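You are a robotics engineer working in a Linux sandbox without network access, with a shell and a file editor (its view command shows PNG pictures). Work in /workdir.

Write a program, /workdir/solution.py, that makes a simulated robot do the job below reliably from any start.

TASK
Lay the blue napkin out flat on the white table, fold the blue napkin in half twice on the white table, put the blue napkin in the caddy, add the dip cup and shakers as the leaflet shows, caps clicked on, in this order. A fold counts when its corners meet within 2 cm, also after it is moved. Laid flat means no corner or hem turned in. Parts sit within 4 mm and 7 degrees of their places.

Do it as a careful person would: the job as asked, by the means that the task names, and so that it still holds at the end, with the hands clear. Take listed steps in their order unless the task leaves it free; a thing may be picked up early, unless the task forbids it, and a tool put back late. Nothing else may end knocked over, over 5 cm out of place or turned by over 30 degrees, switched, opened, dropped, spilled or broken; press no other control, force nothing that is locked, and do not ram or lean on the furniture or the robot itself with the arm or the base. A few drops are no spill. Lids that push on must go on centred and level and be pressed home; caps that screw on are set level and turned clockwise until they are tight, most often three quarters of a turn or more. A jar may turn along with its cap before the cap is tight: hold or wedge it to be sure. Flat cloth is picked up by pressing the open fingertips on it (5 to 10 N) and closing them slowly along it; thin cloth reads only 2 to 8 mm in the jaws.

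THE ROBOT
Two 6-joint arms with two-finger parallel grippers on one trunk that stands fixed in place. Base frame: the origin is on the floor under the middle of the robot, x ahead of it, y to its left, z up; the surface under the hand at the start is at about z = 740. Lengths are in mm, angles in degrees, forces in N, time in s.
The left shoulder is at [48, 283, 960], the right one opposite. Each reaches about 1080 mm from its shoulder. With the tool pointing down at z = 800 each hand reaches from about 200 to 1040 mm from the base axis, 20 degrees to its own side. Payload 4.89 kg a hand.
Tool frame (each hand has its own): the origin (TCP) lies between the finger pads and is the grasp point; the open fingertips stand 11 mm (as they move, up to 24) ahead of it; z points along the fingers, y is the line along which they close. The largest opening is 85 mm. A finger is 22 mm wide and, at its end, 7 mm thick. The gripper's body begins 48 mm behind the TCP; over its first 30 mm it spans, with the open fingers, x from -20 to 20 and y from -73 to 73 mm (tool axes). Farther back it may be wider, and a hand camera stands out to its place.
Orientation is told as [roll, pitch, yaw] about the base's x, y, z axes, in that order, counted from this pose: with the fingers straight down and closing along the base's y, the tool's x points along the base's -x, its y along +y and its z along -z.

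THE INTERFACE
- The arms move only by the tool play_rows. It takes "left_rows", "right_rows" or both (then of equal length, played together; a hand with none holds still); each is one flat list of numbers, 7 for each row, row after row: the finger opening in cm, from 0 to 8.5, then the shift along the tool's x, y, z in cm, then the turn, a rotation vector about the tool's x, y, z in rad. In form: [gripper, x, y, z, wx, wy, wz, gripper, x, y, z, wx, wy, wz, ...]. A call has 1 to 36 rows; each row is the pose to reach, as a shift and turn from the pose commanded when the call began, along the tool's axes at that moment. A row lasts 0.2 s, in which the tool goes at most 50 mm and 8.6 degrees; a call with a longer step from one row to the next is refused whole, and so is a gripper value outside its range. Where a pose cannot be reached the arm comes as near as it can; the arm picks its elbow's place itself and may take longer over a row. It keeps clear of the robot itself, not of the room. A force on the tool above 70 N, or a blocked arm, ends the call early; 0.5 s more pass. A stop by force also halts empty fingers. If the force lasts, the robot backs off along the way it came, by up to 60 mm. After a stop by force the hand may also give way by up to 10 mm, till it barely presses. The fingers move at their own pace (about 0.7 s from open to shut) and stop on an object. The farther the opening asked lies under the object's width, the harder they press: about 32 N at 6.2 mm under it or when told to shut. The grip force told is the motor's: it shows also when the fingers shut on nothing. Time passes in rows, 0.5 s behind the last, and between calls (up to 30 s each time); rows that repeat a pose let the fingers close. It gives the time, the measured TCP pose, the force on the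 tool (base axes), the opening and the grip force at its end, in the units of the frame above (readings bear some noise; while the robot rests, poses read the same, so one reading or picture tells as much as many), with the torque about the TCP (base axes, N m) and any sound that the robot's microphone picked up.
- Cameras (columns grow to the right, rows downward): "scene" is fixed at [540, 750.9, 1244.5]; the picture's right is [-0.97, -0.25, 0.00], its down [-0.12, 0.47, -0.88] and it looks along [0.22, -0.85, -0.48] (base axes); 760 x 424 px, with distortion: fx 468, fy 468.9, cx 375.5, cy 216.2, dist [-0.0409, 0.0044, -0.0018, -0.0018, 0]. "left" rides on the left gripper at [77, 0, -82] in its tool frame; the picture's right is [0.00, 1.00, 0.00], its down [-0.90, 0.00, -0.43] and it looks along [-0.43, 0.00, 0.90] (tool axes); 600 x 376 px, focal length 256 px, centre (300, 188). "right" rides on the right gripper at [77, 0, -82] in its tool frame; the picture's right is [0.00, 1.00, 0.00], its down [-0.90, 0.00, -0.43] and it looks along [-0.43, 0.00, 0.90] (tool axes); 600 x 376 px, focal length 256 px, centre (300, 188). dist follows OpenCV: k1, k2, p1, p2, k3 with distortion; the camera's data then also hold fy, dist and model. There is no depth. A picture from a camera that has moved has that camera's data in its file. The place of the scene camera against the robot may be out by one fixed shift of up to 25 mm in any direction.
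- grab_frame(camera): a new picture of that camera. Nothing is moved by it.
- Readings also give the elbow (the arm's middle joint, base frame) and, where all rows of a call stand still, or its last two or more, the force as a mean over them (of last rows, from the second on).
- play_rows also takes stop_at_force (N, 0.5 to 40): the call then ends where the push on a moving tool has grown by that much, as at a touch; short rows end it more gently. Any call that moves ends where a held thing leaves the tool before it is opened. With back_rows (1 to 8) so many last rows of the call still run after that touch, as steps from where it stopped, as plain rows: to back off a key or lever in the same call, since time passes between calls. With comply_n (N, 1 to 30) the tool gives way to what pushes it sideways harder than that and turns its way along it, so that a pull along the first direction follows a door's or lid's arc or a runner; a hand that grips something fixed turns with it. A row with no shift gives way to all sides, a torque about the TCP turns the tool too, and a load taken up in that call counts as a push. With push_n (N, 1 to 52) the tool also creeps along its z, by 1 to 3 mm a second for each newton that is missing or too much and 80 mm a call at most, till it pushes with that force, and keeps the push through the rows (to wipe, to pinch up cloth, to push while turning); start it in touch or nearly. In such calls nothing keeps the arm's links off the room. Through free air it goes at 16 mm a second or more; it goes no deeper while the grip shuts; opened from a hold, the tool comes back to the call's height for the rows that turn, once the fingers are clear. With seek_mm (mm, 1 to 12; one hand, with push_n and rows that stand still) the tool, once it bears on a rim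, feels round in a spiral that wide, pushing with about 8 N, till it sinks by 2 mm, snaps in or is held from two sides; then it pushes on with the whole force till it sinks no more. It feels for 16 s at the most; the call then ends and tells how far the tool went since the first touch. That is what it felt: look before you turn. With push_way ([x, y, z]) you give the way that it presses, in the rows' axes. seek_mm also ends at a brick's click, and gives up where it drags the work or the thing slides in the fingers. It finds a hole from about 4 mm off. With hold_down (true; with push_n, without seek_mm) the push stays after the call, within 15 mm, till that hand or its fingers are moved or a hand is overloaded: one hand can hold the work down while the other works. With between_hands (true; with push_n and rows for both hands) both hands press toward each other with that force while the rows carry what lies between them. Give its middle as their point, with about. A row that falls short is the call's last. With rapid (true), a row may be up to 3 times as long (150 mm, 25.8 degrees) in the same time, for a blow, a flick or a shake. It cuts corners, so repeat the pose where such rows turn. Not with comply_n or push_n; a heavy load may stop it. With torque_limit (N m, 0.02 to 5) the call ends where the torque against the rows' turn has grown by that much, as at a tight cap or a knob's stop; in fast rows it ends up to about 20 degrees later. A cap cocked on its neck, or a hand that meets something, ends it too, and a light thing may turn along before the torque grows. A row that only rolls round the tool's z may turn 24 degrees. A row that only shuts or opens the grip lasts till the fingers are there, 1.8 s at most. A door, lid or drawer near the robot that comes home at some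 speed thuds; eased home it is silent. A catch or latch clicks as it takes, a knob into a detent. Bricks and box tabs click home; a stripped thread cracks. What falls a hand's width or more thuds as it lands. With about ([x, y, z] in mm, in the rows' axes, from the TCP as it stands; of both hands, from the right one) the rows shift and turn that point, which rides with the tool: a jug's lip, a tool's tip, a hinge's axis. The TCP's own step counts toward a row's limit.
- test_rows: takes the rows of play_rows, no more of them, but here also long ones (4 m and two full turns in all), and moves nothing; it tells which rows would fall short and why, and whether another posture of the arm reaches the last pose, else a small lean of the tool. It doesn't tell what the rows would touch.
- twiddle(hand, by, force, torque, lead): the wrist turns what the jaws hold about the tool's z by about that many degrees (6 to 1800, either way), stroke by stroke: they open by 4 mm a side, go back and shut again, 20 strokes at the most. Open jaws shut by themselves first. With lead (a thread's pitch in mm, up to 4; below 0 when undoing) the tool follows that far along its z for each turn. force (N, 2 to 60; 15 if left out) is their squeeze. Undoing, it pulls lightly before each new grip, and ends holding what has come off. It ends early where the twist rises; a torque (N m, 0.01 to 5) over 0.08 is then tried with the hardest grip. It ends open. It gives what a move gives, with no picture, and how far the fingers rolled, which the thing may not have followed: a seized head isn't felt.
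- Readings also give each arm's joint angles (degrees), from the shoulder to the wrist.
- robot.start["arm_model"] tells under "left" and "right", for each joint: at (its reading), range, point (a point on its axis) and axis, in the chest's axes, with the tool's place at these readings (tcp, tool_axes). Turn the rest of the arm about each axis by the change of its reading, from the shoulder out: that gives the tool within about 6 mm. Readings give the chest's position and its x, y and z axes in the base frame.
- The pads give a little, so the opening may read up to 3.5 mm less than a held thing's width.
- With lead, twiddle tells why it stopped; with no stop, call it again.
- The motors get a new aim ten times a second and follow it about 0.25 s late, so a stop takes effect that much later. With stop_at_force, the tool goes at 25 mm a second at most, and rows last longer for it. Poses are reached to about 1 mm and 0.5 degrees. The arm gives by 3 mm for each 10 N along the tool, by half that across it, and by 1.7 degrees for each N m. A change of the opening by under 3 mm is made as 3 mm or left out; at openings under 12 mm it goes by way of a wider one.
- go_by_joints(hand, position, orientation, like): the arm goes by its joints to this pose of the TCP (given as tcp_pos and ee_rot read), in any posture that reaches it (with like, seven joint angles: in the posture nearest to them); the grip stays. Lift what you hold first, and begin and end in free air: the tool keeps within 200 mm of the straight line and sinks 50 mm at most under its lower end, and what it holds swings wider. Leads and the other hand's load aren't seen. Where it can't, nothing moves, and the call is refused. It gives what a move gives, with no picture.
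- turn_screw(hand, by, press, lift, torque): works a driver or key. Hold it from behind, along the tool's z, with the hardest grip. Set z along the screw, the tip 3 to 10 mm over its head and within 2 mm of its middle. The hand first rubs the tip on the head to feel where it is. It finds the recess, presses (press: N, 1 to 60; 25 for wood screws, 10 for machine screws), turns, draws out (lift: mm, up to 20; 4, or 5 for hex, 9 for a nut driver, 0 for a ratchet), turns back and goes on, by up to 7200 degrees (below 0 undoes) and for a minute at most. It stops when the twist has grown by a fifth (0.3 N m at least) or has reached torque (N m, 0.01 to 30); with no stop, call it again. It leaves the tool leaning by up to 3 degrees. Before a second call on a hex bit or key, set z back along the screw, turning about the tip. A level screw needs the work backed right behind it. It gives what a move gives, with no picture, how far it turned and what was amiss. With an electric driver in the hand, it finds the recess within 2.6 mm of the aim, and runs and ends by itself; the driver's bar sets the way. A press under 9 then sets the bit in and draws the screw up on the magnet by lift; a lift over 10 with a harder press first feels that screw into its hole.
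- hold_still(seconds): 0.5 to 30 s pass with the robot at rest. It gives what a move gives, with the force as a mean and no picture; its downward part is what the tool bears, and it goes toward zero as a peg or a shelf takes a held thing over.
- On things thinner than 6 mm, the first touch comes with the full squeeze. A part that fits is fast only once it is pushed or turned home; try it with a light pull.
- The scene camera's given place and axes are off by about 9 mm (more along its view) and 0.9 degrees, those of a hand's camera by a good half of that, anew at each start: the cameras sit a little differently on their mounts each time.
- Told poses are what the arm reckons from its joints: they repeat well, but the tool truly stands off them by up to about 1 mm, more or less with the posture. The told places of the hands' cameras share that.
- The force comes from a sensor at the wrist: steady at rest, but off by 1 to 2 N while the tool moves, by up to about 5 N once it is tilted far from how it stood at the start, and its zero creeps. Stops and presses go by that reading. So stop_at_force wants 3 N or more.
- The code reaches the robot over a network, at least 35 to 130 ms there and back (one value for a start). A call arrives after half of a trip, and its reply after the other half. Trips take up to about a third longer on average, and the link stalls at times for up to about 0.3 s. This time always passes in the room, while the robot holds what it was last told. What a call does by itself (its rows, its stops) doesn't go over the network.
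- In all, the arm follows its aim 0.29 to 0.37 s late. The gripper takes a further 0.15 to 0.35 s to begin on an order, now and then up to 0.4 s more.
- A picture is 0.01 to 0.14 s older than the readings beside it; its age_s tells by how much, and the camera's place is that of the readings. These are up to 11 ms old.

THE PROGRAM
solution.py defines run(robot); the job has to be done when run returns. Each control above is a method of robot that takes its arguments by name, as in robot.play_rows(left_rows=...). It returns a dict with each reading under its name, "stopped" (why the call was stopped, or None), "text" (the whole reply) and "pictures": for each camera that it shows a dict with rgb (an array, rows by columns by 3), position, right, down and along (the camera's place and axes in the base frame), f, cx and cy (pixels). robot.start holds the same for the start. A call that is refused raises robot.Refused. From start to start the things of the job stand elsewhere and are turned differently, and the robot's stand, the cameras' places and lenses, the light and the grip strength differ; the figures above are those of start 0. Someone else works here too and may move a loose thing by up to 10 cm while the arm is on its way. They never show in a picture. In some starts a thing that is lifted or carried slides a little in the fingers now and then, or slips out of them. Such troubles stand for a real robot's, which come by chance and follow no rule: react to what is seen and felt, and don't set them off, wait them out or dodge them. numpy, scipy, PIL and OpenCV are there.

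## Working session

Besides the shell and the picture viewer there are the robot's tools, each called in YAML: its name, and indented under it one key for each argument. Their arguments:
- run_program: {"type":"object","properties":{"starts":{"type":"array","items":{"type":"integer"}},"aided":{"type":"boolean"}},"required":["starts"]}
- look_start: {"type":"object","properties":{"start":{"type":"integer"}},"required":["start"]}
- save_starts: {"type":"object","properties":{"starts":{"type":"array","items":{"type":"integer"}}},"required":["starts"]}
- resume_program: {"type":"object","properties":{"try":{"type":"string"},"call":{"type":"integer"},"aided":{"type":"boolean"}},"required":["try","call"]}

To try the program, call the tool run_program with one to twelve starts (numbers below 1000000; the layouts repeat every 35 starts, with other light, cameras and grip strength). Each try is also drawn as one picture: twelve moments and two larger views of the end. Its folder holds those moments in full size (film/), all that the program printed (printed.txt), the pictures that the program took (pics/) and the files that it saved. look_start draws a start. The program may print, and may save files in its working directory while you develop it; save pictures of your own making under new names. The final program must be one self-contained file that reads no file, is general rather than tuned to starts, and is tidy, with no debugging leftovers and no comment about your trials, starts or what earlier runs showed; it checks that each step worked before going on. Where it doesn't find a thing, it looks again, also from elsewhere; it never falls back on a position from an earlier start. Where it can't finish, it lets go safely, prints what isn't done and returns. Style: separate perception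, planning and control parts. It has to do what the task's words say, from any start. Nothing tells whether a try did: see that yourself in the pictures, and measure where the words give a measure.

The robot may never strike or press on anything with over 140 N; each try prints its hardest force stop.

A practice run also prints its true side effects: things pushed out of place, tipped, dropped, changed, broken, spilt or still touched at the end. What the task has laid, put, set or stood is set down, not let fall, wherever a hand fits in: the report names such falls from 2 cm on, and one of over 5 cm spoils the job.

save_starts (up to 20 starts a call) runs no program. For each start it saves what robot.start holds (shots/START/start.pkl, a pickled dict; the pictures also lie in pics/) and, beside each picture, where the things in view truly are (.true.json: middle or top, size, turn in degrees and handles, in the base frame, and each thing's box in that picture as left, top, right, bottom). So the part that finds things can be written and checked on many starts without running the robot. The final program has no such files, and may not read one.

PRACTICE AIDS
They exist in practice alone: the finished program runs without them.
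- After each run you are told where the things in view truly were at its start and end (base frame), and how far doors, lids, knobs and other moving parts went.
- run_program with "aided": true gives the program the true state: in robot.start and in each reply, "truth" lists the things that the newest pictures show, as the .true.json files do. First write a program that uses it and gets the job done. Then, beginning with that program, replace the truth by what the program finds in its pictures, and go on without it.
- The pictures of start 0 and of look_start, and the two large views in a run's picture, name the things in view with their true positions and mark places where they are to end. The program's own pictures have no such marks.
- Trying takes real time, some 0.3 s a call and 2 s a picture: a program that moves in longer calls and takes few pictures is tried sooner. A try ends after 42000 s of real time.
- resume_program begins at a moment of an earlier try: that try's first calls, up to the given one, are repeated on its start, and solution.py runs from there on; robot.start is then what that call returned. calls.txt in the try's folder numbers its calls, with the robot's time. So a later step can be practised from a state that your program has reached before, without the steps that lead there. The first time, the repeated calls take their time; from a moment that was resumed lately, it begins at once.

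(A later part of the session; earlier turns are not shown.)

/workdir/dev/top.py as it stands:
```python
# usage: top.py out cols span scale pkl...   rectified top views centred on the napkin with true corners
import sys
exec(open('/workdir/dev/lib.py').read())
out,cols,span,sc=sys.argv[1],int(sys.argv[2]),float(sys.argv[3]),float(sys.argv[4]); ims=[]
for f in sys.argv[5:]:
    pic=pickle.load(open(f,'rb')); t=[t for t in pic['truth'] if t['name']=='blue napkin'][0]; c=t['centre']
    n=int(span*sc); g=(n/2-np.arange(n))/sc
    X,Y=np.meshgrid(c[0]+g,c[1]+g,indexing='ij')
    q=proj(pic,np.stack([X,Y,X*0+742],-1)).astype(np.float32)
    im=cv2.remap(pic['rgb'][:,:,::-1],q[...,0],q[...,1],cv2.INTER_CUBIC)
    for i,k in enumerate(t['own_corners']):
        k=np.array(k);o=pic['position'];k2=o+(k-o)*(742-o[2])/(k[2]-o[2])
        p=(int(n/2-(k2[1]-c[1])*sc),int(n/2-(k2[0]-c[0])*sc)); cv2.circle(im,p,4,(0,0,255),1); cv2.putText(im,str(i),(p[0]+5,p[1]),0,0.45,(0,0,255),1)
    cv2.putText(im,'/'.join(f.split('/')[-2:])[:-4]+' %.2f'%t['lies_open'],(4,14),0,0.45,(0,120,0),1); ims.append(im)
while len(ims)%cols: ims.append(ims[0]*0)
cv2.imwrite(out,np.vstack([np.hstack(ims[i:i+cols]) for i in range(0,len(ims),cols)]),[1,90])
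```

run_program:
  starts: [1,4,13,17,18,20,22,25]
  aided: true

```text
start 1: the program ran to its end; ended at 105 s after 40 calls; force stops 0; side effects: none; picture: runs/010_start1/film.png
truly, at the start (base frame, mm): blue napkin middle [853.0, 216.0, 759.0], its own corners [[776.0, 277.0, 741.0], [765.0, 182.0, 750.0], [962.0, 191.0, 740.0], [926.0, 299.0, 741.0]], 26% lying open; white table top [820.0, -55.0, 740.0], turned 0.0 degrees; caddy top [657.0, -365.0, 745.0], turned -90.0 degrees; salt shaker middle [682.0, 108.0, 775.0], turned 131.0 degrees; pepper shaker middle [728.0, 316.0, 775.0], turned 37.0 degrees; dip cup middle [650.0, 433.0, 762.0], turned -139.0 degrees; shaker cap middle [815.0, 425.0, 748.0], turned 132.0 degrees; shaker cap middle [568.0, 144.0, 748.0], turned 160.0 degrees; caddy middle [689.0, -365.0, 754.0], turned -90.0 degrees
truly, at the end (base frame, mm): blue napkin middle [692.0, -152.0, 752.0], its own corners [[585.0, -211.0, 766.0], [777.0, -101.0, 749.0], [564.0, -254.0, 741.0], [858.0, -178.0, 753.0]], 36% lying open; white table top [820.0, -55.0, 740.0], turned 0.0 degrees; caddy top [657.0, -365.0, 745.0], turned -90.0 degrees; salt shaker middle [620.0, 315.0, 775.0], turned 131.0 degrees; pepper shaker middle [728.0, 316.0, 775.0], turned 37.0 degrees; dip cup middle [650.0, 433.0, 762.0], turned -139.0 degrees; shaker cap middle [815.0, 425.0, 748.0], turned 132.0 degrees; shaker cap middle [549.0, 395.0, 748.0], turned 159.0 degrees; caddy middle [689.0, -365.0, 754.0], turned -90.0 degrees; caddy leaflet middle [1011.0, -127.0, 873.0], turned -90.0 degrees

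start 4: the program ran to its end; ended at 88 s after 38 calls; force stops 0; side effects: none; picture: runs/010_start4/film.png
truly, at the start (base frame, mm): blue napkin middle [769.0, 245.0, 760.0], its own corners [[667.0, 291.0, 741.0], [673.0, 195.0, 748.0], [815.0, 308.0, 775.0], [853.0, 332.0, 741.0]], 21% lying open; white table top [820.0, -55.0, 740.0], turned 0.0 degrees; caddy top [657.0, -365.0, 745.0], turned -90.0 degrees; salt shaker middle [583.0, 75.0, 775.0], turned 165.0 degrees; pepper shaker middle [588.0, 328.0, 775.0], turned 148.0 degrees; dip cup middle [655.0, 320.0, 762.0], turned -180.0 degrees; shaker cap middle [732.0, 464.0, 748.0], turned -46.0 degrees; shaker cap middle [730.0, 302.0, 748.0], turned 9.0 degrees; caddy middle [689.0, -365.0, 754.0], turned -90.0 degrees
truly, at the end (base frame, mm): blue napkin middle [694.0, -165.0, 749.0], its own corners [[634.0, -229.0, 741.0], [725.0, -32.0, 743.0], [556.0, -254.0, 741.0], [862.0, -189.0, 764.0]], 41% lying open; white table top [820.0, -55.0, 740.0], turned 0.0 degrees; caddy top [657.0, -365.0, 745.0], turned -90.0 degrees; salt shaker middle [627.0, 425.0, 775.0], turned 164.0 degrees; pepper shaker middle [588.0, 328.0, 775.0], turned 148.0 degrees; dip cup middle [655.0, 320.0, 762.0], turned -180.0 degrees; shaker cap middle [732.0, 464.0, 748.0], turned -46.0 degrees; shaker cap middle [730.0, 302.0, 748.0], turned 9.0 degrees; caddy middle [689.0, -365.0, 754.0], turned -90.0 degrees; caddy leaflet middle [997.0, -128.0, 873.0], turned -90.0 degrees

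start 13: the program ran to its end; ended at 82 s after 38 calls; force stops 0; side effects: none; picture: runs/010_start13/film.png
truly, at the start (base frame, mm): blue napkin middle [885.0, 180.0, 757.0], its own corners [[794.0, 221.0, 741.0], [781.0, 131.0, 741.0], [1001.0, 177.0, 741.0], [981.0, 273.0, 741.0]], 24% lying open; white table top [820.0, -105.0, 740.0], turned 0.0 degrees; caddy top [657.0, -415.0, 745.0], turned -90.0 degrees; salt shaker middle [721.0, 399.0, 775.0], turned -64.0 degrees; pepper shaker middle [915.0, 354.0, 775.0], turned -24.0 degrees; dip cup middle [777.0, 311.0, 762.0], turned -147.0 degrees; shaker cap middle [558.0, 268.0, 748.0], turned 41.0 degrees; shaker cap middle [604.0, 119.0, 748.0], turned -138.0 degrees; caddy middle [689.0, -415.0, 754.0], turned -90.0 degrees
truly, at the end (base frame, mm): blue napkin middle [776.0, -29.0, 745.0], its own corners [[637.0, 135.0, 743.0], [901.0, 118.0, 752.0], [765.0, -127.0, 742.0], [628.0, -201.0, 741.0]], 72% lying open; white table top [820.0, -105.0, 740.0], turned 0.0 degrees; caddy top [657.0, -415.0, 745.0], turned -90.0 degrees; salt shaker middle [721.0, 399.0, 775.0], turned -64.0 degrees; pepper shaker middle [915.0, 354.0, 775.0], turned -24.0 degrees; dip cup middle [777.0, 311.0, 762.0], turned -147.0 degrees; shaker cap middle [558.0, 268.0, 748.0], turned 41.0 degrees; shaker cap middle [883.0, 41.0, 748.0], turned 171.0 degrees; caddy middle [689.0, -415.0, 754.0], turned -90.0 degrees; caddy leaflet middle [1005.0, -179.0, 873.0], turned -94.0 degrees

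start 17: the program ran to its end; ended at 116 s after 42 calls; force stops 0; side effects: none; picture: runs/010_start17/film.png
truly, at the start (base frame, mm): blue napkin middle [830.0, 210.0, 758.0], its own corners [[736.0, 257.0, 741.0], [730.0, 156.0, 755.0], [926.0, 158.0, 741.0], [888.0, 310.0, 741.0]], 26% lying open; white table top [820.0, -55.0, 740.0], turned 0.0 degrees; caddy top [657.0, -365.0, 745.0], turned -90.0 degrees; salt shaker middle [702.0, 105.0, 775.0], turned -59.0 degrees; pepper shaker middle [569.0, 255.0, 775.0], turned -56.0 degrees; dip cup middle [636.0, 37.0, 762.0], turned -87.0 degrees; shaker cap middle [623.0, 392.0, 748.0], turned 96.0 degrees; shaker cap middle [689.0, 332.0, 748.0], turned -161.0 degrees; caddy middle [689.0, -365.0, 754.0], turned -90.0 degrees; caddy leaflet middle [1035.0, -177.0, 873.0], turned -88.0 degrees
truly, at the end (base frame, mm): blue napkin middle [696.0, -135.0, 750.0], its own corners [[576.0, -103.0, 779.0], [825.0, -144.0, 741.0], [576.0, -256.0, 742.0], [838.0, -146.0, 756.0]], 36% lying open; white table top [820.0, -55.0, 740.0], turned 0.0 degrees; caddy top [657.0, -365.0, 745.0], turned -90.0 degrees; salt shaker middle [881.0, 405.0, 775.0], turned -60.0 degrees; pepper shaker middle [549.0, 315.0, 775.0], turned -57.0 degrees; dip cup middle [772.0, 405.0, 762.0], turned -87.0 degrees; shaker cap middle [623.0, 392.0, 748.0], turned 96.0 degrees; shaker cap middle [689.0, 332.0, 748.0], turned -161.0 degrees; caddy middle [689.0, -365.0, 754.0], turned -90.0 degrees; caddy leaflet middle [1035.0, -177.0, 873.0], turned -88.0 degrees

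start 18: the program ran to its end; ended at 89 s after 38 calls; force stops 0; side effects: none; picture: runs/010_start18/film.png
truly, at the start (base frame, mm): blue napkin middle [830.0, 210.0, 758.0], its own corners [[736.0, 257.0, 741.0], [730.0, 156.0, 755.0], [926.0, 158.0, 741.0], [888.0, 310.0, 741.0]], 26% lying open; white table top [820.0, -55.0, 740.0], turned 0.0 degrees; caddy top [657.0, -365.0, 745.0], turned -90.0 degrees; salt shaker middle [596.0, 304.0, 775.0], turned -73.0 degrees; pepper shaker middle [801.0, 415.0, 775.0], turned -66.0 degrees; dip cup middle [635.0, 212.0, 762.0], turned 173.0 degrees; shaker cap middle [754.0, 309.0, 748.0], turned 83.0 degrees; shaker cap middle [677.0, 330.0, 748.0], turned 11.0 degrees; caddy middle [689.0, -365.0, 754.0], turned -90.0 degrees; caddy leaflet middle [1001.0, -205.0, 873.0], turned -84.0 degrees
truly, at the end (base frame, mm): blue napkin middle [705.0, -15.0, 741.0], its own corners [[530.0, -171.0, 745.0], [550.0, 157.0, 741.0], [864.0, 143.0, 754.0], [850.0, -181.0, 759.0]], 98% lying open; white table top [820.0, -55.0, 740.0], turned 0.0 degrees; caddy top [657.0, -365.0, 745.0], turned -90.0 degrees; salt shaker middle [596.0, 304.0, 775.0], turned -73.0 degrees; pepper shaker middle [801.0, 415.0, 775.0], turned -66.0 degrees; dip cup middle [610.0, 415.0, 762.0], turned 173.0 degrees; shaker cap middle [754.0, 309.0, 748.0], turned 83.0 degrees; shaker cap middle [677.0, 330.0, 748.0], turned 11.0 degrees; caddy middle [689.0, -365.0, 754.0], turned -90.0 degrees; caddy leaflet middle [1001.0, -205.0, 873.0], turned -84.0 degrees

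start 20: the program ran to its end; ended at 98 s after 40 calls; force stops 0; side effects: none; picture: runs/010_start20/film.png
truly, at the start (base frame, mm): blue napkin middle [803.0, 202.0, 761.0], its own corners [[726.0, 252.0, 741.0], [708.0, 157.0, 753.0], [881.0, 119.0, 741.0], [907.0, 256.0, 741.0]], 25% lying open; white table top [820.0, -55.0, 740.0], turned 0.0 degrees; caddy top [657.0, -365.0, 745.0], turned -90.0 degrees; salt shaker middle [571.0, 388.0, 775.0], turned 152.0 degrees; pepper shaker middle [622.0, 133.0, 775.0], turned -82.0 degrees; dip cup middle [656.0, 347.0, 762.0], turned 149.0 degrees; shaker cap middle [649.0, 230.0, 748.0], turned 77.0 degrees; shaker cap middle [827.0, 398.0, 748.0], turned -4.0 degrees; caddy middle [689.0, -365.0, 754.0], turned -90.0 degrees; caddy leaflet middle [1017.0, -137.0, 873.0], turned -90.0 degrees
truly, at the end (base frame, mm): blue napkin middle [650.0, -165.0, 742.0], its own corners [[625.0, -144.0, 742.0], [481.0, -196.0, 664.0], [581.0, -41.0, 742.0], [850.0, -179.0, 752.0]], 57% lying open; white table top [820.0, -55.0, 740.0], turned 0.0 degrees; caddy top [657.0, -365.0, 745.0], turned -90.0 degrees; salt shaker middle [571.0, 388.0, 775.0], turned 152.0 degrees; pepper shaker middle [719.0, 435.0, 775.0], turned -91.0 degrees; dip cup middle [656.0, 347.0, 762.0], turned 149.0 degrees; shaker cap middle [622.0, 485.0, 748.0], turned 77.0 degrees; shaker cap middle [827.0, 398.0, 748.0], turned -4.0 degrees; caddy middle [689.0, -365.0, 754.0], turned -90.0 degrees; caddy leaflet middle [1017.0, -137.0, 873.0], turned -90.0 degrees

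start 22: the program ran to its end; ended at 99 s after 41 calls; force stops 0; side effects: none; picture: runs/010_start22/film.png
truly, at the start (base frame, mm): blue napkin middle [769.0, 195.0, 757.0], its own corners [[706.0, 254.0, 741.0], [648.0, 168.0, 741.0], [873.0, 144.0, 741.0], [867.0, 287.0, 741.0]], 27% lying open; white table top [820.0, -5.0, 740.0], turned 0.0 degrees; caddy top [657.0, -315.0, 745.0], turned -90.0 degrees; salt shaker middle [615.0, 510.0, 775.0], turned 42.0 degrees; pepper shaker middle [628.0, 202.0, 775.0], turned -93.0 degrees; dip cup middle [633.0, 271.0, 762.0], turned 5.0 degrees; shaker cap middle [789.0, 375.0, 748.0], turned 151.0 degrees; shaker cap middle [861.0, 534.0, 748.0], turned -73.0 degrees; caddy middle [689.0, -315.0, 754.0], turned -90.0 degrees
truly, at the end (base frame, mm): blue napkin middle [634.0, 197.0, 742.0], its own corners [[863.0, 186.0, 763.0], [569.0, 156.0, 741.0], [487.0, 120.0, 660.0], [555.0, 197.0, 743.0]], 34% lying open; white table top [820.0, -5.0, 740.0], turned 0.0 degrees; caddy top [657.0, -315.0, 745.0], turned -90.0 degrees; pepper shaker middle [581.0, 366.0, 775.0], turned -153.0 degrees; dip cup middle [679.0, 405.0, 762.0], turned 2.0 degrees; shaker cap middle [789.0, 375.0, 748.0], turned 151.0 degrees; shaker cap middle [861.0, 534.0, 748.0], turned -73.0 degrees; caddy middle [689.0, -315.0, 754.0], turned -90.0 degrees; caddy leaflet middle [1002.0, -52.0, 873.0], turned -95.0 degrees

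start 25: the program ran to its end; ended at 92 s after 41 calls; force stops 0; side effects: none; picture: runs/010_start25/film.png
truly, at the start (base frame, mm): blue napkin middle [847.0, 238.0, 758.0], its own corners [[766.0, 281.0, 741.0], [769.0, 175.0, 741.0], [900.0, 218.0, 741.0], [926.0, 307.0, 741.0]], 24% lying open; white table top [820.0, -55.0, 740.0], turned 0.0 degrees; caddy top [657.0, -365.0, 745.0], turned -90.0 degrees; salt shaker middle [666.0, 317.0, 775.0], turned 129.0 degrees; pepper shaker middle [665.0, 28.0, 775.0], turned -75.0 degrees; dip cup middle [641.0, 136.0, 762.0], turned -73.0 degrees; shaker cap middle [593.0, 296.0, 748.0], turned -55.0 degrees; shaker cap middle [859.0, 388.0, 748.0], turned -15.0 degrees; caddy middle [689.0, -365.0, 754.0], turned -90.0 degrees; caddy leaflet middle [991.0, -85.0, 873.0], turned -84.0 degrees
truly, at the end (base frame, mm): blue napkin middle [891.0, 234.0, 756.0], its own corners [[807.0, 294.0, 741.0], [812.0, 155.0, 741.0], [932.0, 215.0, 741.0], [971.0, 298.0, 741.0]], 24% lying open; white table top [820.0, -55.0, 740.0], turned 0.0 degrees; caddy top [657.0, -365.0, 745.0], turned -90.0 degrees; salt shaker middle [666.0, 317.0, 775.0], turned 129.0 degrees; pepper shaker middle [597.0, 405.0, 775.0], turned -73.0 degrees; dip cup middle [728.0, 405.0, 762.0], turned -74.0 degrees; shaker cap middle [593.0, 296.0, 748.0], turned -55.0 degrees; shaker cap middle [859.0, 388.0, 748.0], turned -15.0 degrees; caddy middle [689.0, -365.0, 754.0], turned -90.0 degrees; caddy leaflet middle [991.0, -85.0, 873.0], turned -84.0 degrees
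```

```bash
cd /workdir; python3 dev/top.py dev/a.jpg 4 440 1 $(for d in runs/010*; do ls $d/e_tri.pkl $d/j_flat.pkl; done); for d in runs/010*; do echo $d; grep -h "span\|Error\|note\|variants\|j_flat" $d/log.txt | grep -v "changed by as" | cut -c1-200; done
```

```text
runs/010_start1
span 322.9001988375045
variants (1, 2) (array([555.45177619,  87.92027192]), np.float64(-69.86911000517426), 24) (array([ 665.44858288, -194.72528499]), np.float64(110.13088999482574), 36)
j_flat clock 105.0 real 528 {'own_corners': [[585.0, -211.0, 766.0], [777.0, -101.0, 749.0], [564.0, -254.0, 741.0], [858.0, -178.0, 753.0]], 'lies_open': 0.36, 'top_z': 782.0}
runs/010_start13
span 313.70196725862434
   note: left hand out of reach, approached as far as the arm can: row 12 (row 12: joint 3 at its end (1 is at the shoulder); short by 9.0 mm and 1.0 degrees)
variants (5, 6) (array([588.0199362 ,  65.04825543]), np.float64(12.4174457900763), 20) (array([ 652.07771367, -232.3607539 ]), np.float64(57.4174457900763), 30)
   note: left hand out of reach, approached as far as the arm can: row 7 (row 7: joint 3 at its end (1 is at the shoulder); short by 10.0 mm and 1.0 degrees)
j_flat clock 82.0 real 450 {'own_corners': [[637.0, 135.0, 743.0], [901.0, 118.0, 752.0], [765.0, -127.0, 742.0], [628.0, -201.0, 741.0]], 'lies_open': 0.72, 'top_z': 773.0}
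runs/010_start17
span 316.1018275486724
variants (7, 8) (array([583.92248189,  97.60001047]), np.float64(-75.1334410458155), 20) (array([ 644.04031206, -151.70282873]), np.float64(-30.13344104581551), 46)
   note: stopped in row 33 (right hand): the held thing left the tool; the commanded pose is now the measured one
j_flat clock 115.6 real 566 {'own_corners': [[576.0, -103.0, 779.0], [825.0, -144.0, 741.0], [576.0, -256.0, 742.0], [838.0, -146.0, 756.0]], 'lies_open': 0.36, 'top_z': 779.0}
runs/010_start18
span 284.2017349010932
variants (2, 1) (array([592.4722149 , 128.57393349]), np.float64(-78.8930033226277), 36) (array([ 645.19062974, -171.10638117]), np.float64(101.10699667737231), 24)
j_flat clock 89.2 real 541 {'own_corners': [[530.0, -171.0, 745.0], [550.0, 157.0, 741.0], [864.0, 143.0, 754.0], [850.0, -181.0, 759.0]], 'lies_open': 0.98, 'top_z': 759.0}
runs/010_start20
span 246.40710852529728
variants (4, 3) (array([604.3838462 , 163.83857061]), np.float64(3.9392988698810427), 24) (array([ 622.88229871, -155.95183074]), np.float64(-41.06070113011897), 30)
j_flat clock 97.6 real 544 {'own_corners': [[625.0, -144.0, 742.0], [481.0, -196.0, 664.0], [581.0, -41.0, 742.0], [850.0, -179.0, 752.0]], 'lies_open': 0.57, 'top_z': 782.0}
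runs/010_start22
span 323.6022130572381
variants (8, 5) (array([541.50196047, 178.70020794]), np.float64(55.598430687567514), 46) (array([ 594.11679608, -114.13409912]), np.float64(10.598430687567514), 20)
j_flat clock 99.1 real 462 {'own_corners': [[863.0, 186.0, 763.0], [569.0, 156.0, 741.0], [487.0, 120.0, 660.0], [555.0, 197.0, 743.0]], 'lies_open': 0.34, 'top_z': 763.0}
runs/010_start25
   note: right hand out of reach, approached as far as the arm can: row 5 (row 5: joint 3 at its end (1 is at the shoulder); short by 45.0 mm and 4.0 degrees)
   note: right hand out of reach, approached as far as the arm can: row 1 (row 1: joint 3 at its end (1 is at the shoulder); short by 39.0 mm and 3.0 degrees)
   note: right hand out of reach, approached as far as the arm can: row 1 (row 1: joint 3 at its end (1 is at the shoulder); short by 38.0 mm and 2.0 degrees)
   note: right hand out of reach, approached as far as the arm can: row 1 (row 1: joint 3 at its end (1 is at the shoulder); short by 30.0 mm and 0.0 degrees)
span 436.00084090828733
variants (6, 7) (array([824.52890078, 281.31626244]), np.float64(-45.41820994149711), 30) (array([833.10165429, 168.85364555]), np.float64(89.58179005850292), 20)
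   note: right hand out of reach, approached as far as the arm can: row 13 (row 13: joint 3 at its end (1 is at the shoulder); short by 22.0 mm and 3.0 degrees)
   note: right hand out of reach, approached as far as the arm can: row 1 (row 1: joint 3 at its end (1 is at the shoulder); short by 30.0 mm and 2.0 degrees)
   note: right hand out of reach, approached as far as the arm can: row 1 (row 1: joint 3 at its end (1 is at the shoulder); short by 29.0 mm and 2.0 degrees)
   note: right hand out of reach, approached as far as the arm can: row 1 (row 1: joint 3 at its end (1 is at the shoulder); short by 29.0 mm and 0.0 degrees)
   note: right hand out of reach, approached as far as the arm can: row 1 (row 1: joint 3 at its end (1 is at the shoulder); short by 13.0 mm and 0.0 degrees)
   note: right hand out of reach, approached as far as the arm can: row 1 (row 1: joint 3 at its end (1 is at the shoulder); short by 13.0 mm and 0.0 degrees)
j_flat clock 92.2 real 230 {'own_corners': [[807.0, 294.0, 741.0], [812.0, 155.0, 741.0], [932.0, 215.0, 741.0], [971.0, 298.0, 741.0]], 'lies_open': 0.24, 'top_z': 797.0}
runs/010_start4
span 251.8007818596339
variants (3, 4) (array([559.38306009, 193.41371421]), np.float64(44.31385580216477), 30) (array([ 559.07099067, -126.1441325 ]), np.float64(-0.6861441978352332), 24)
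j_flat clock 87.9 real 521 {'own_corners': [[634.0, -229.0, 741.0], [725.0, -32.0, 743.0], [556.0, -254.0, 741.0], [862.0, -189.0, 764.0]], 'lies_open': 0.41, 'top_z': 778.0}
```

View /workdir/dev/a.jpg

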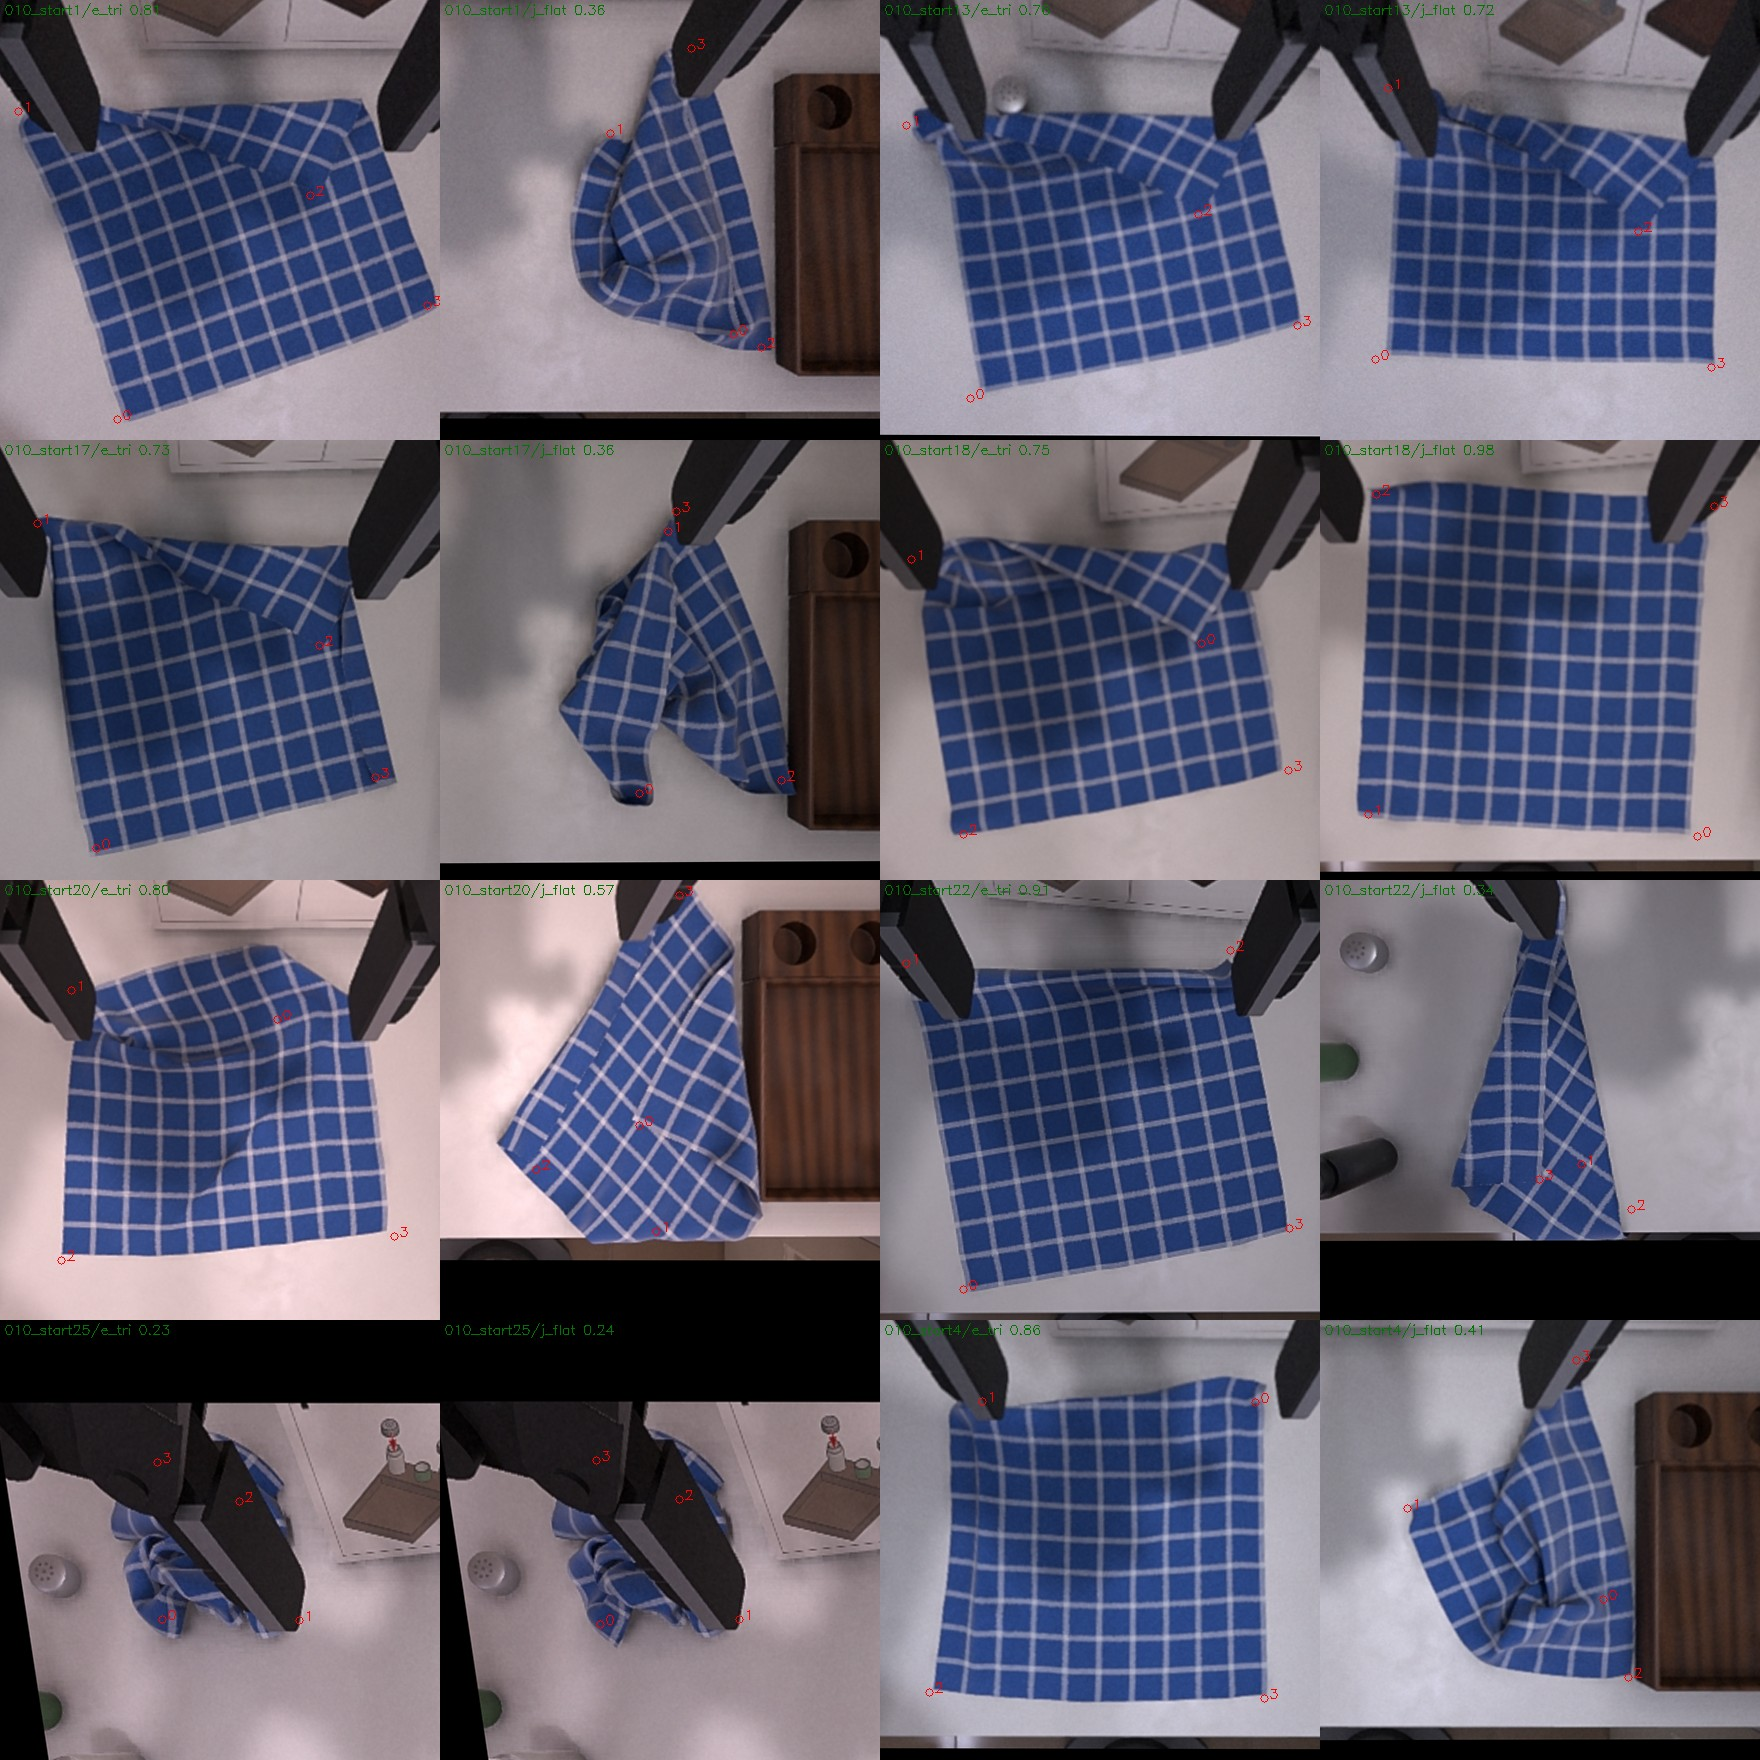

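```bash
cd /workdir; for d in runs/010_start{1,4,13,17,18,20,22}; do echo $d; sed -n '/^variants/,$p' $d/log.txt | grep "touch\|pinched\|f_pinch_l\|g_laid_l" | cut -c1-175 | sed 's/ r \[[^]]*\]//; s/clock.*own_corners//'; done; python3 - <<'E'
import cv2,numpy as np
rows=[]
for s in (1,4,13,17,18,20,22):
    r=[]
    for n in ('f_pinch_l','f_pinch_r','g_laid_l','g_laid_r','h_open_l','h_open_r'):
        im=cv2.imread(f'/workdir/runs/010_start{s}/{n}.png')[170:320,205:395]
        im=cv2.resize((255*(im/255.)**0.7).astype(np.uint8),None,fx=1.5,fy=1.5,interpolation=cv2.INTER_CUBIC)
        cv2.putText(im,f'{s} {n}',(3,12),0,0.45,(0,255,0),1); r.append(im)
    rows.append(np.hstack(r))
cv2.imwrite('/workdir/dev/a.jpg',np.vstack(rows),[1,90])
E
```

```text
runs/010_start1
touch left t 79.4 p [555.6, 87.4, 765.4] F [1.5, -0.4, 0.8] w 23.5 gf 0.0
touch right t 79.4 p [665.6, -195.2, 764.9] F [0.1, 0.4, 0.1] w 36.5 gf 0.0
pinched left t 89.0 p [555.1, 88.1, 765.2] F [1.0, 0.6, 2.5] w 0.0 gf 32.1
pinched right t 89.0 p [665.3, -194.9, 765.3] F [-0.3, 0.5, 2.7] w 1.9 gf 39.6
f_pinch_l ': [[538.0, 96.0, 740.0], [849.0, 185.0, 749.0], [760.0, -101.0, 741.0], [670.0, -208.0, 742.0]], 'lies_open': 0.79, 'top_z': 764.0}
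g_laid_l ': [[585.0, -211.0, 765.0], [777.0, -101.0, 749.0], [564.0, -254.0, 741.0], [855.0, -179.0, 746.0]], 'lies_open': 0.35, 'top_z': 783.
runs/010_start4
touch left t 68.7 p [559.7, 193.2, 766.3] F [-0.3, 0.4, -0.3] w 29.6 gf 0.2
touch right t 68.7 p [559.9, -125.6, 765.4] F [-0.4, -0.2, 1.3] w 24.0 gf 0.5
pinched left t 72.7 p [558.7, 192.9, 765.6] F [-1.0, -0.9, 4.2] w 0.0 gf 25.5
pinched right t 72.7 p [558.8, -126.1, 765.7] F [0.7, 2.4, 2.2] w 1.6 gf 31.9
f_pinch_l ': [[839.0, -125.0, 741.0], [843.0, 152.0, 745.0], [553.0, 192.0, 740.0], [549.0, -126.0, 748.0]], 'lies_open': 0.86, 'top_z': 765.0
g_laid_l ': [[634.0, -229.0, 741.0], [725.0, -32.0, 743.0], [556.0, -254.0, 741.0], [846.0, -174.0, 751.0]], 'lies_open': 0.41, 'top_z': 778.0
runs/010_start13
touch left t 61.9 p [588.5, 64.6, 765.0] F [-0.6, 0.2, 1.5] w 20.3 gf 0.1
touch right t 61.9 p [652.6, -232.0, 764.5] F [0.5, 0.6, 1.6] w 29.6 gf 0.2
pinched left t 66.6 p [586.8, 65.4, 765.4] F [0.0, -0.2, -0.3] w 0.0 gf 23.4
pinched right t 66.6 p [651.5, -232.6, 764.7] F [0.5, -0.3, 3.3] w 0.0 gf 17.3
f_pinch_l ': [[571.0, 76.0, 741.0], [839.0, 138.0, 755.0], [754.0, -146.0, 742.0], [640.0, -248.0, 740.0]], 'lies_open': 0.75, 'top_z': 765.0}
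g_laid_l ': [[631.0, 130.0, 743.0], [884.0, 122.0, 751.0], [765.0, -128.0, 742.0], [629.0, -206.0, 741.0]], 'lies_open': 0.71, 'top_z': 770.0}
runs/010_start17
touch left t 84.5 p [584.1, 97.5, 765.4] F [-0.6, -0.4, 1.2] w 20.0 gf 0.1
touch right t 84.5 p [644.3, -151.4, 763.9] F [0.4, -0.7, 0.9] w 45.5 gf 0.2
pinched left t 98.7 p [583.1, 97.5, 765.2] F [-0.3, -0.4, 0.6] w 0.9 gf 0.0
pinched right t 98.7 p [644.7, -151.9, 765.8] F [-0.3, -0.2, 4.9] w 0.9 gf 15.2
f_pinch_l ': [[562.0, 106.0, 741.0], [879.0, 167.0, 747.0], [765.0, -118.0, 742.0], [640.0, -150.0, 741.0]], 'lies_open': 0.73, 'top_z': 764.0
g_laid_l ': [[576.0, -105.0, 778.0], [826.0, -144.0, 741.0], [576.0, -256.0, 742.0], [845.0, -136.0, 741.0]], 'lies_open': 0.36, 'top_z': 778
runs/010_start18
touch left t 62.5 p [591.7, 128.9, 764.8] F [0.3, -0.5, 0.1] w 36.4 gf 0.0
touch right t 62.5 p [646.3, -171.0, 765.4] F [-0.4, 0.6, 1.2] w 23.8 gf 0.0
pinched left t 71.3 p [593.0, 128.1, 765.4] F [0.1, -0.2, 0.4] w 2.2 gf 28.6
pinched right t 71.3 p [645.0, -171.6, 765.6] F [0.2, 0.4, 2.8] w 0.7 gf 28.9
f_pinch_l ': [[761.0, -101.0, 745.0], [884.0, 176.0, 754.0], [591.0, 137.0, 741.0], [635.0, -184.0, 741.0]], 'lies_open': 0.76, 'top_z': 760.0
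g_laid_l ': [[530.0, -171.0, 745.0], [550.0, 157.0, 741.0], [854.0, 144.0, 744.0], [837.0, -173.0, 755.0]], 'lies_open': 0.95, 'top_z': 756.0}
runs/010_start20
touch left t 73.6 p [604.3, 163.1, 765.8] F [-0.4, 0.4, 2.2] w 23.9 gf 0.0
touch right t 73.6 p [623.4, -156.2, 764.9] F [1.2, 0.8, 1.1] w 30.0 gf 0.2
pinched left t 82.8 p [603.8, 163.9, 765.9] F [-0.1, 0.5, 0.7] w 0.0 gf 0.6
pinched right t 82.8 p [621.9, -154.9, 765.4] F [1.4, -0.1, 0.2] w 1.5 gf 39.1
f_pinch_l ': [[833.0, -49.0, 741.0], [856.0, 151.0, 755.0], [592.0, 167.0, 740.0], [619.0, -152.0, 741.0]], 'lies_open': 0.8, 'top_z': 774.0}
g_laid_l ': [[626.0, -145.0, 741.0], [488.0, -197.0, 664.0], [581.0, -41.0, 742.0], [852.0, -172.0, 744.0]], 'lies_open': 0.56, 'top_z': 782.0
runs/010_start22
touch left t 70.7 p [541.5, 178.6, 765.5] F [0.1, -0.1, 0.7] w 46.4 gf 0.0
touch right t 70.7 p [594.2, -114.3, 765.7] F [0.0, 0.4, 1.4] w 20.4 gf 0.1
pinched left t 84.0 p [541.7, 179.1, 765.4] F [0.1, -0.2, 0.3] w 1.6 gf 28.6
pinched right t 84.0 p [593.9, -114.3, 765.8] F [-1.2, 0.4, 0.1] w 0.0 gf 31.6
f_pinch_l ': [[541.0, 178.0, 746.0], [836.0, 254.0, 745.0], [888.0, -63.0, 741.0], [581.0, -133.0, 743.0]], 'lies_open': 0.94, 'top_z': 755.0}
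g_laid_l ': [[853.0, 182.0, 750.0], [569.0, 156.0, 741.0], [480.0, 122.0, 663.0], [555.0, 197.0, 743.0]], 'lies_open': 0.34, 'top_z': 761.0}
```

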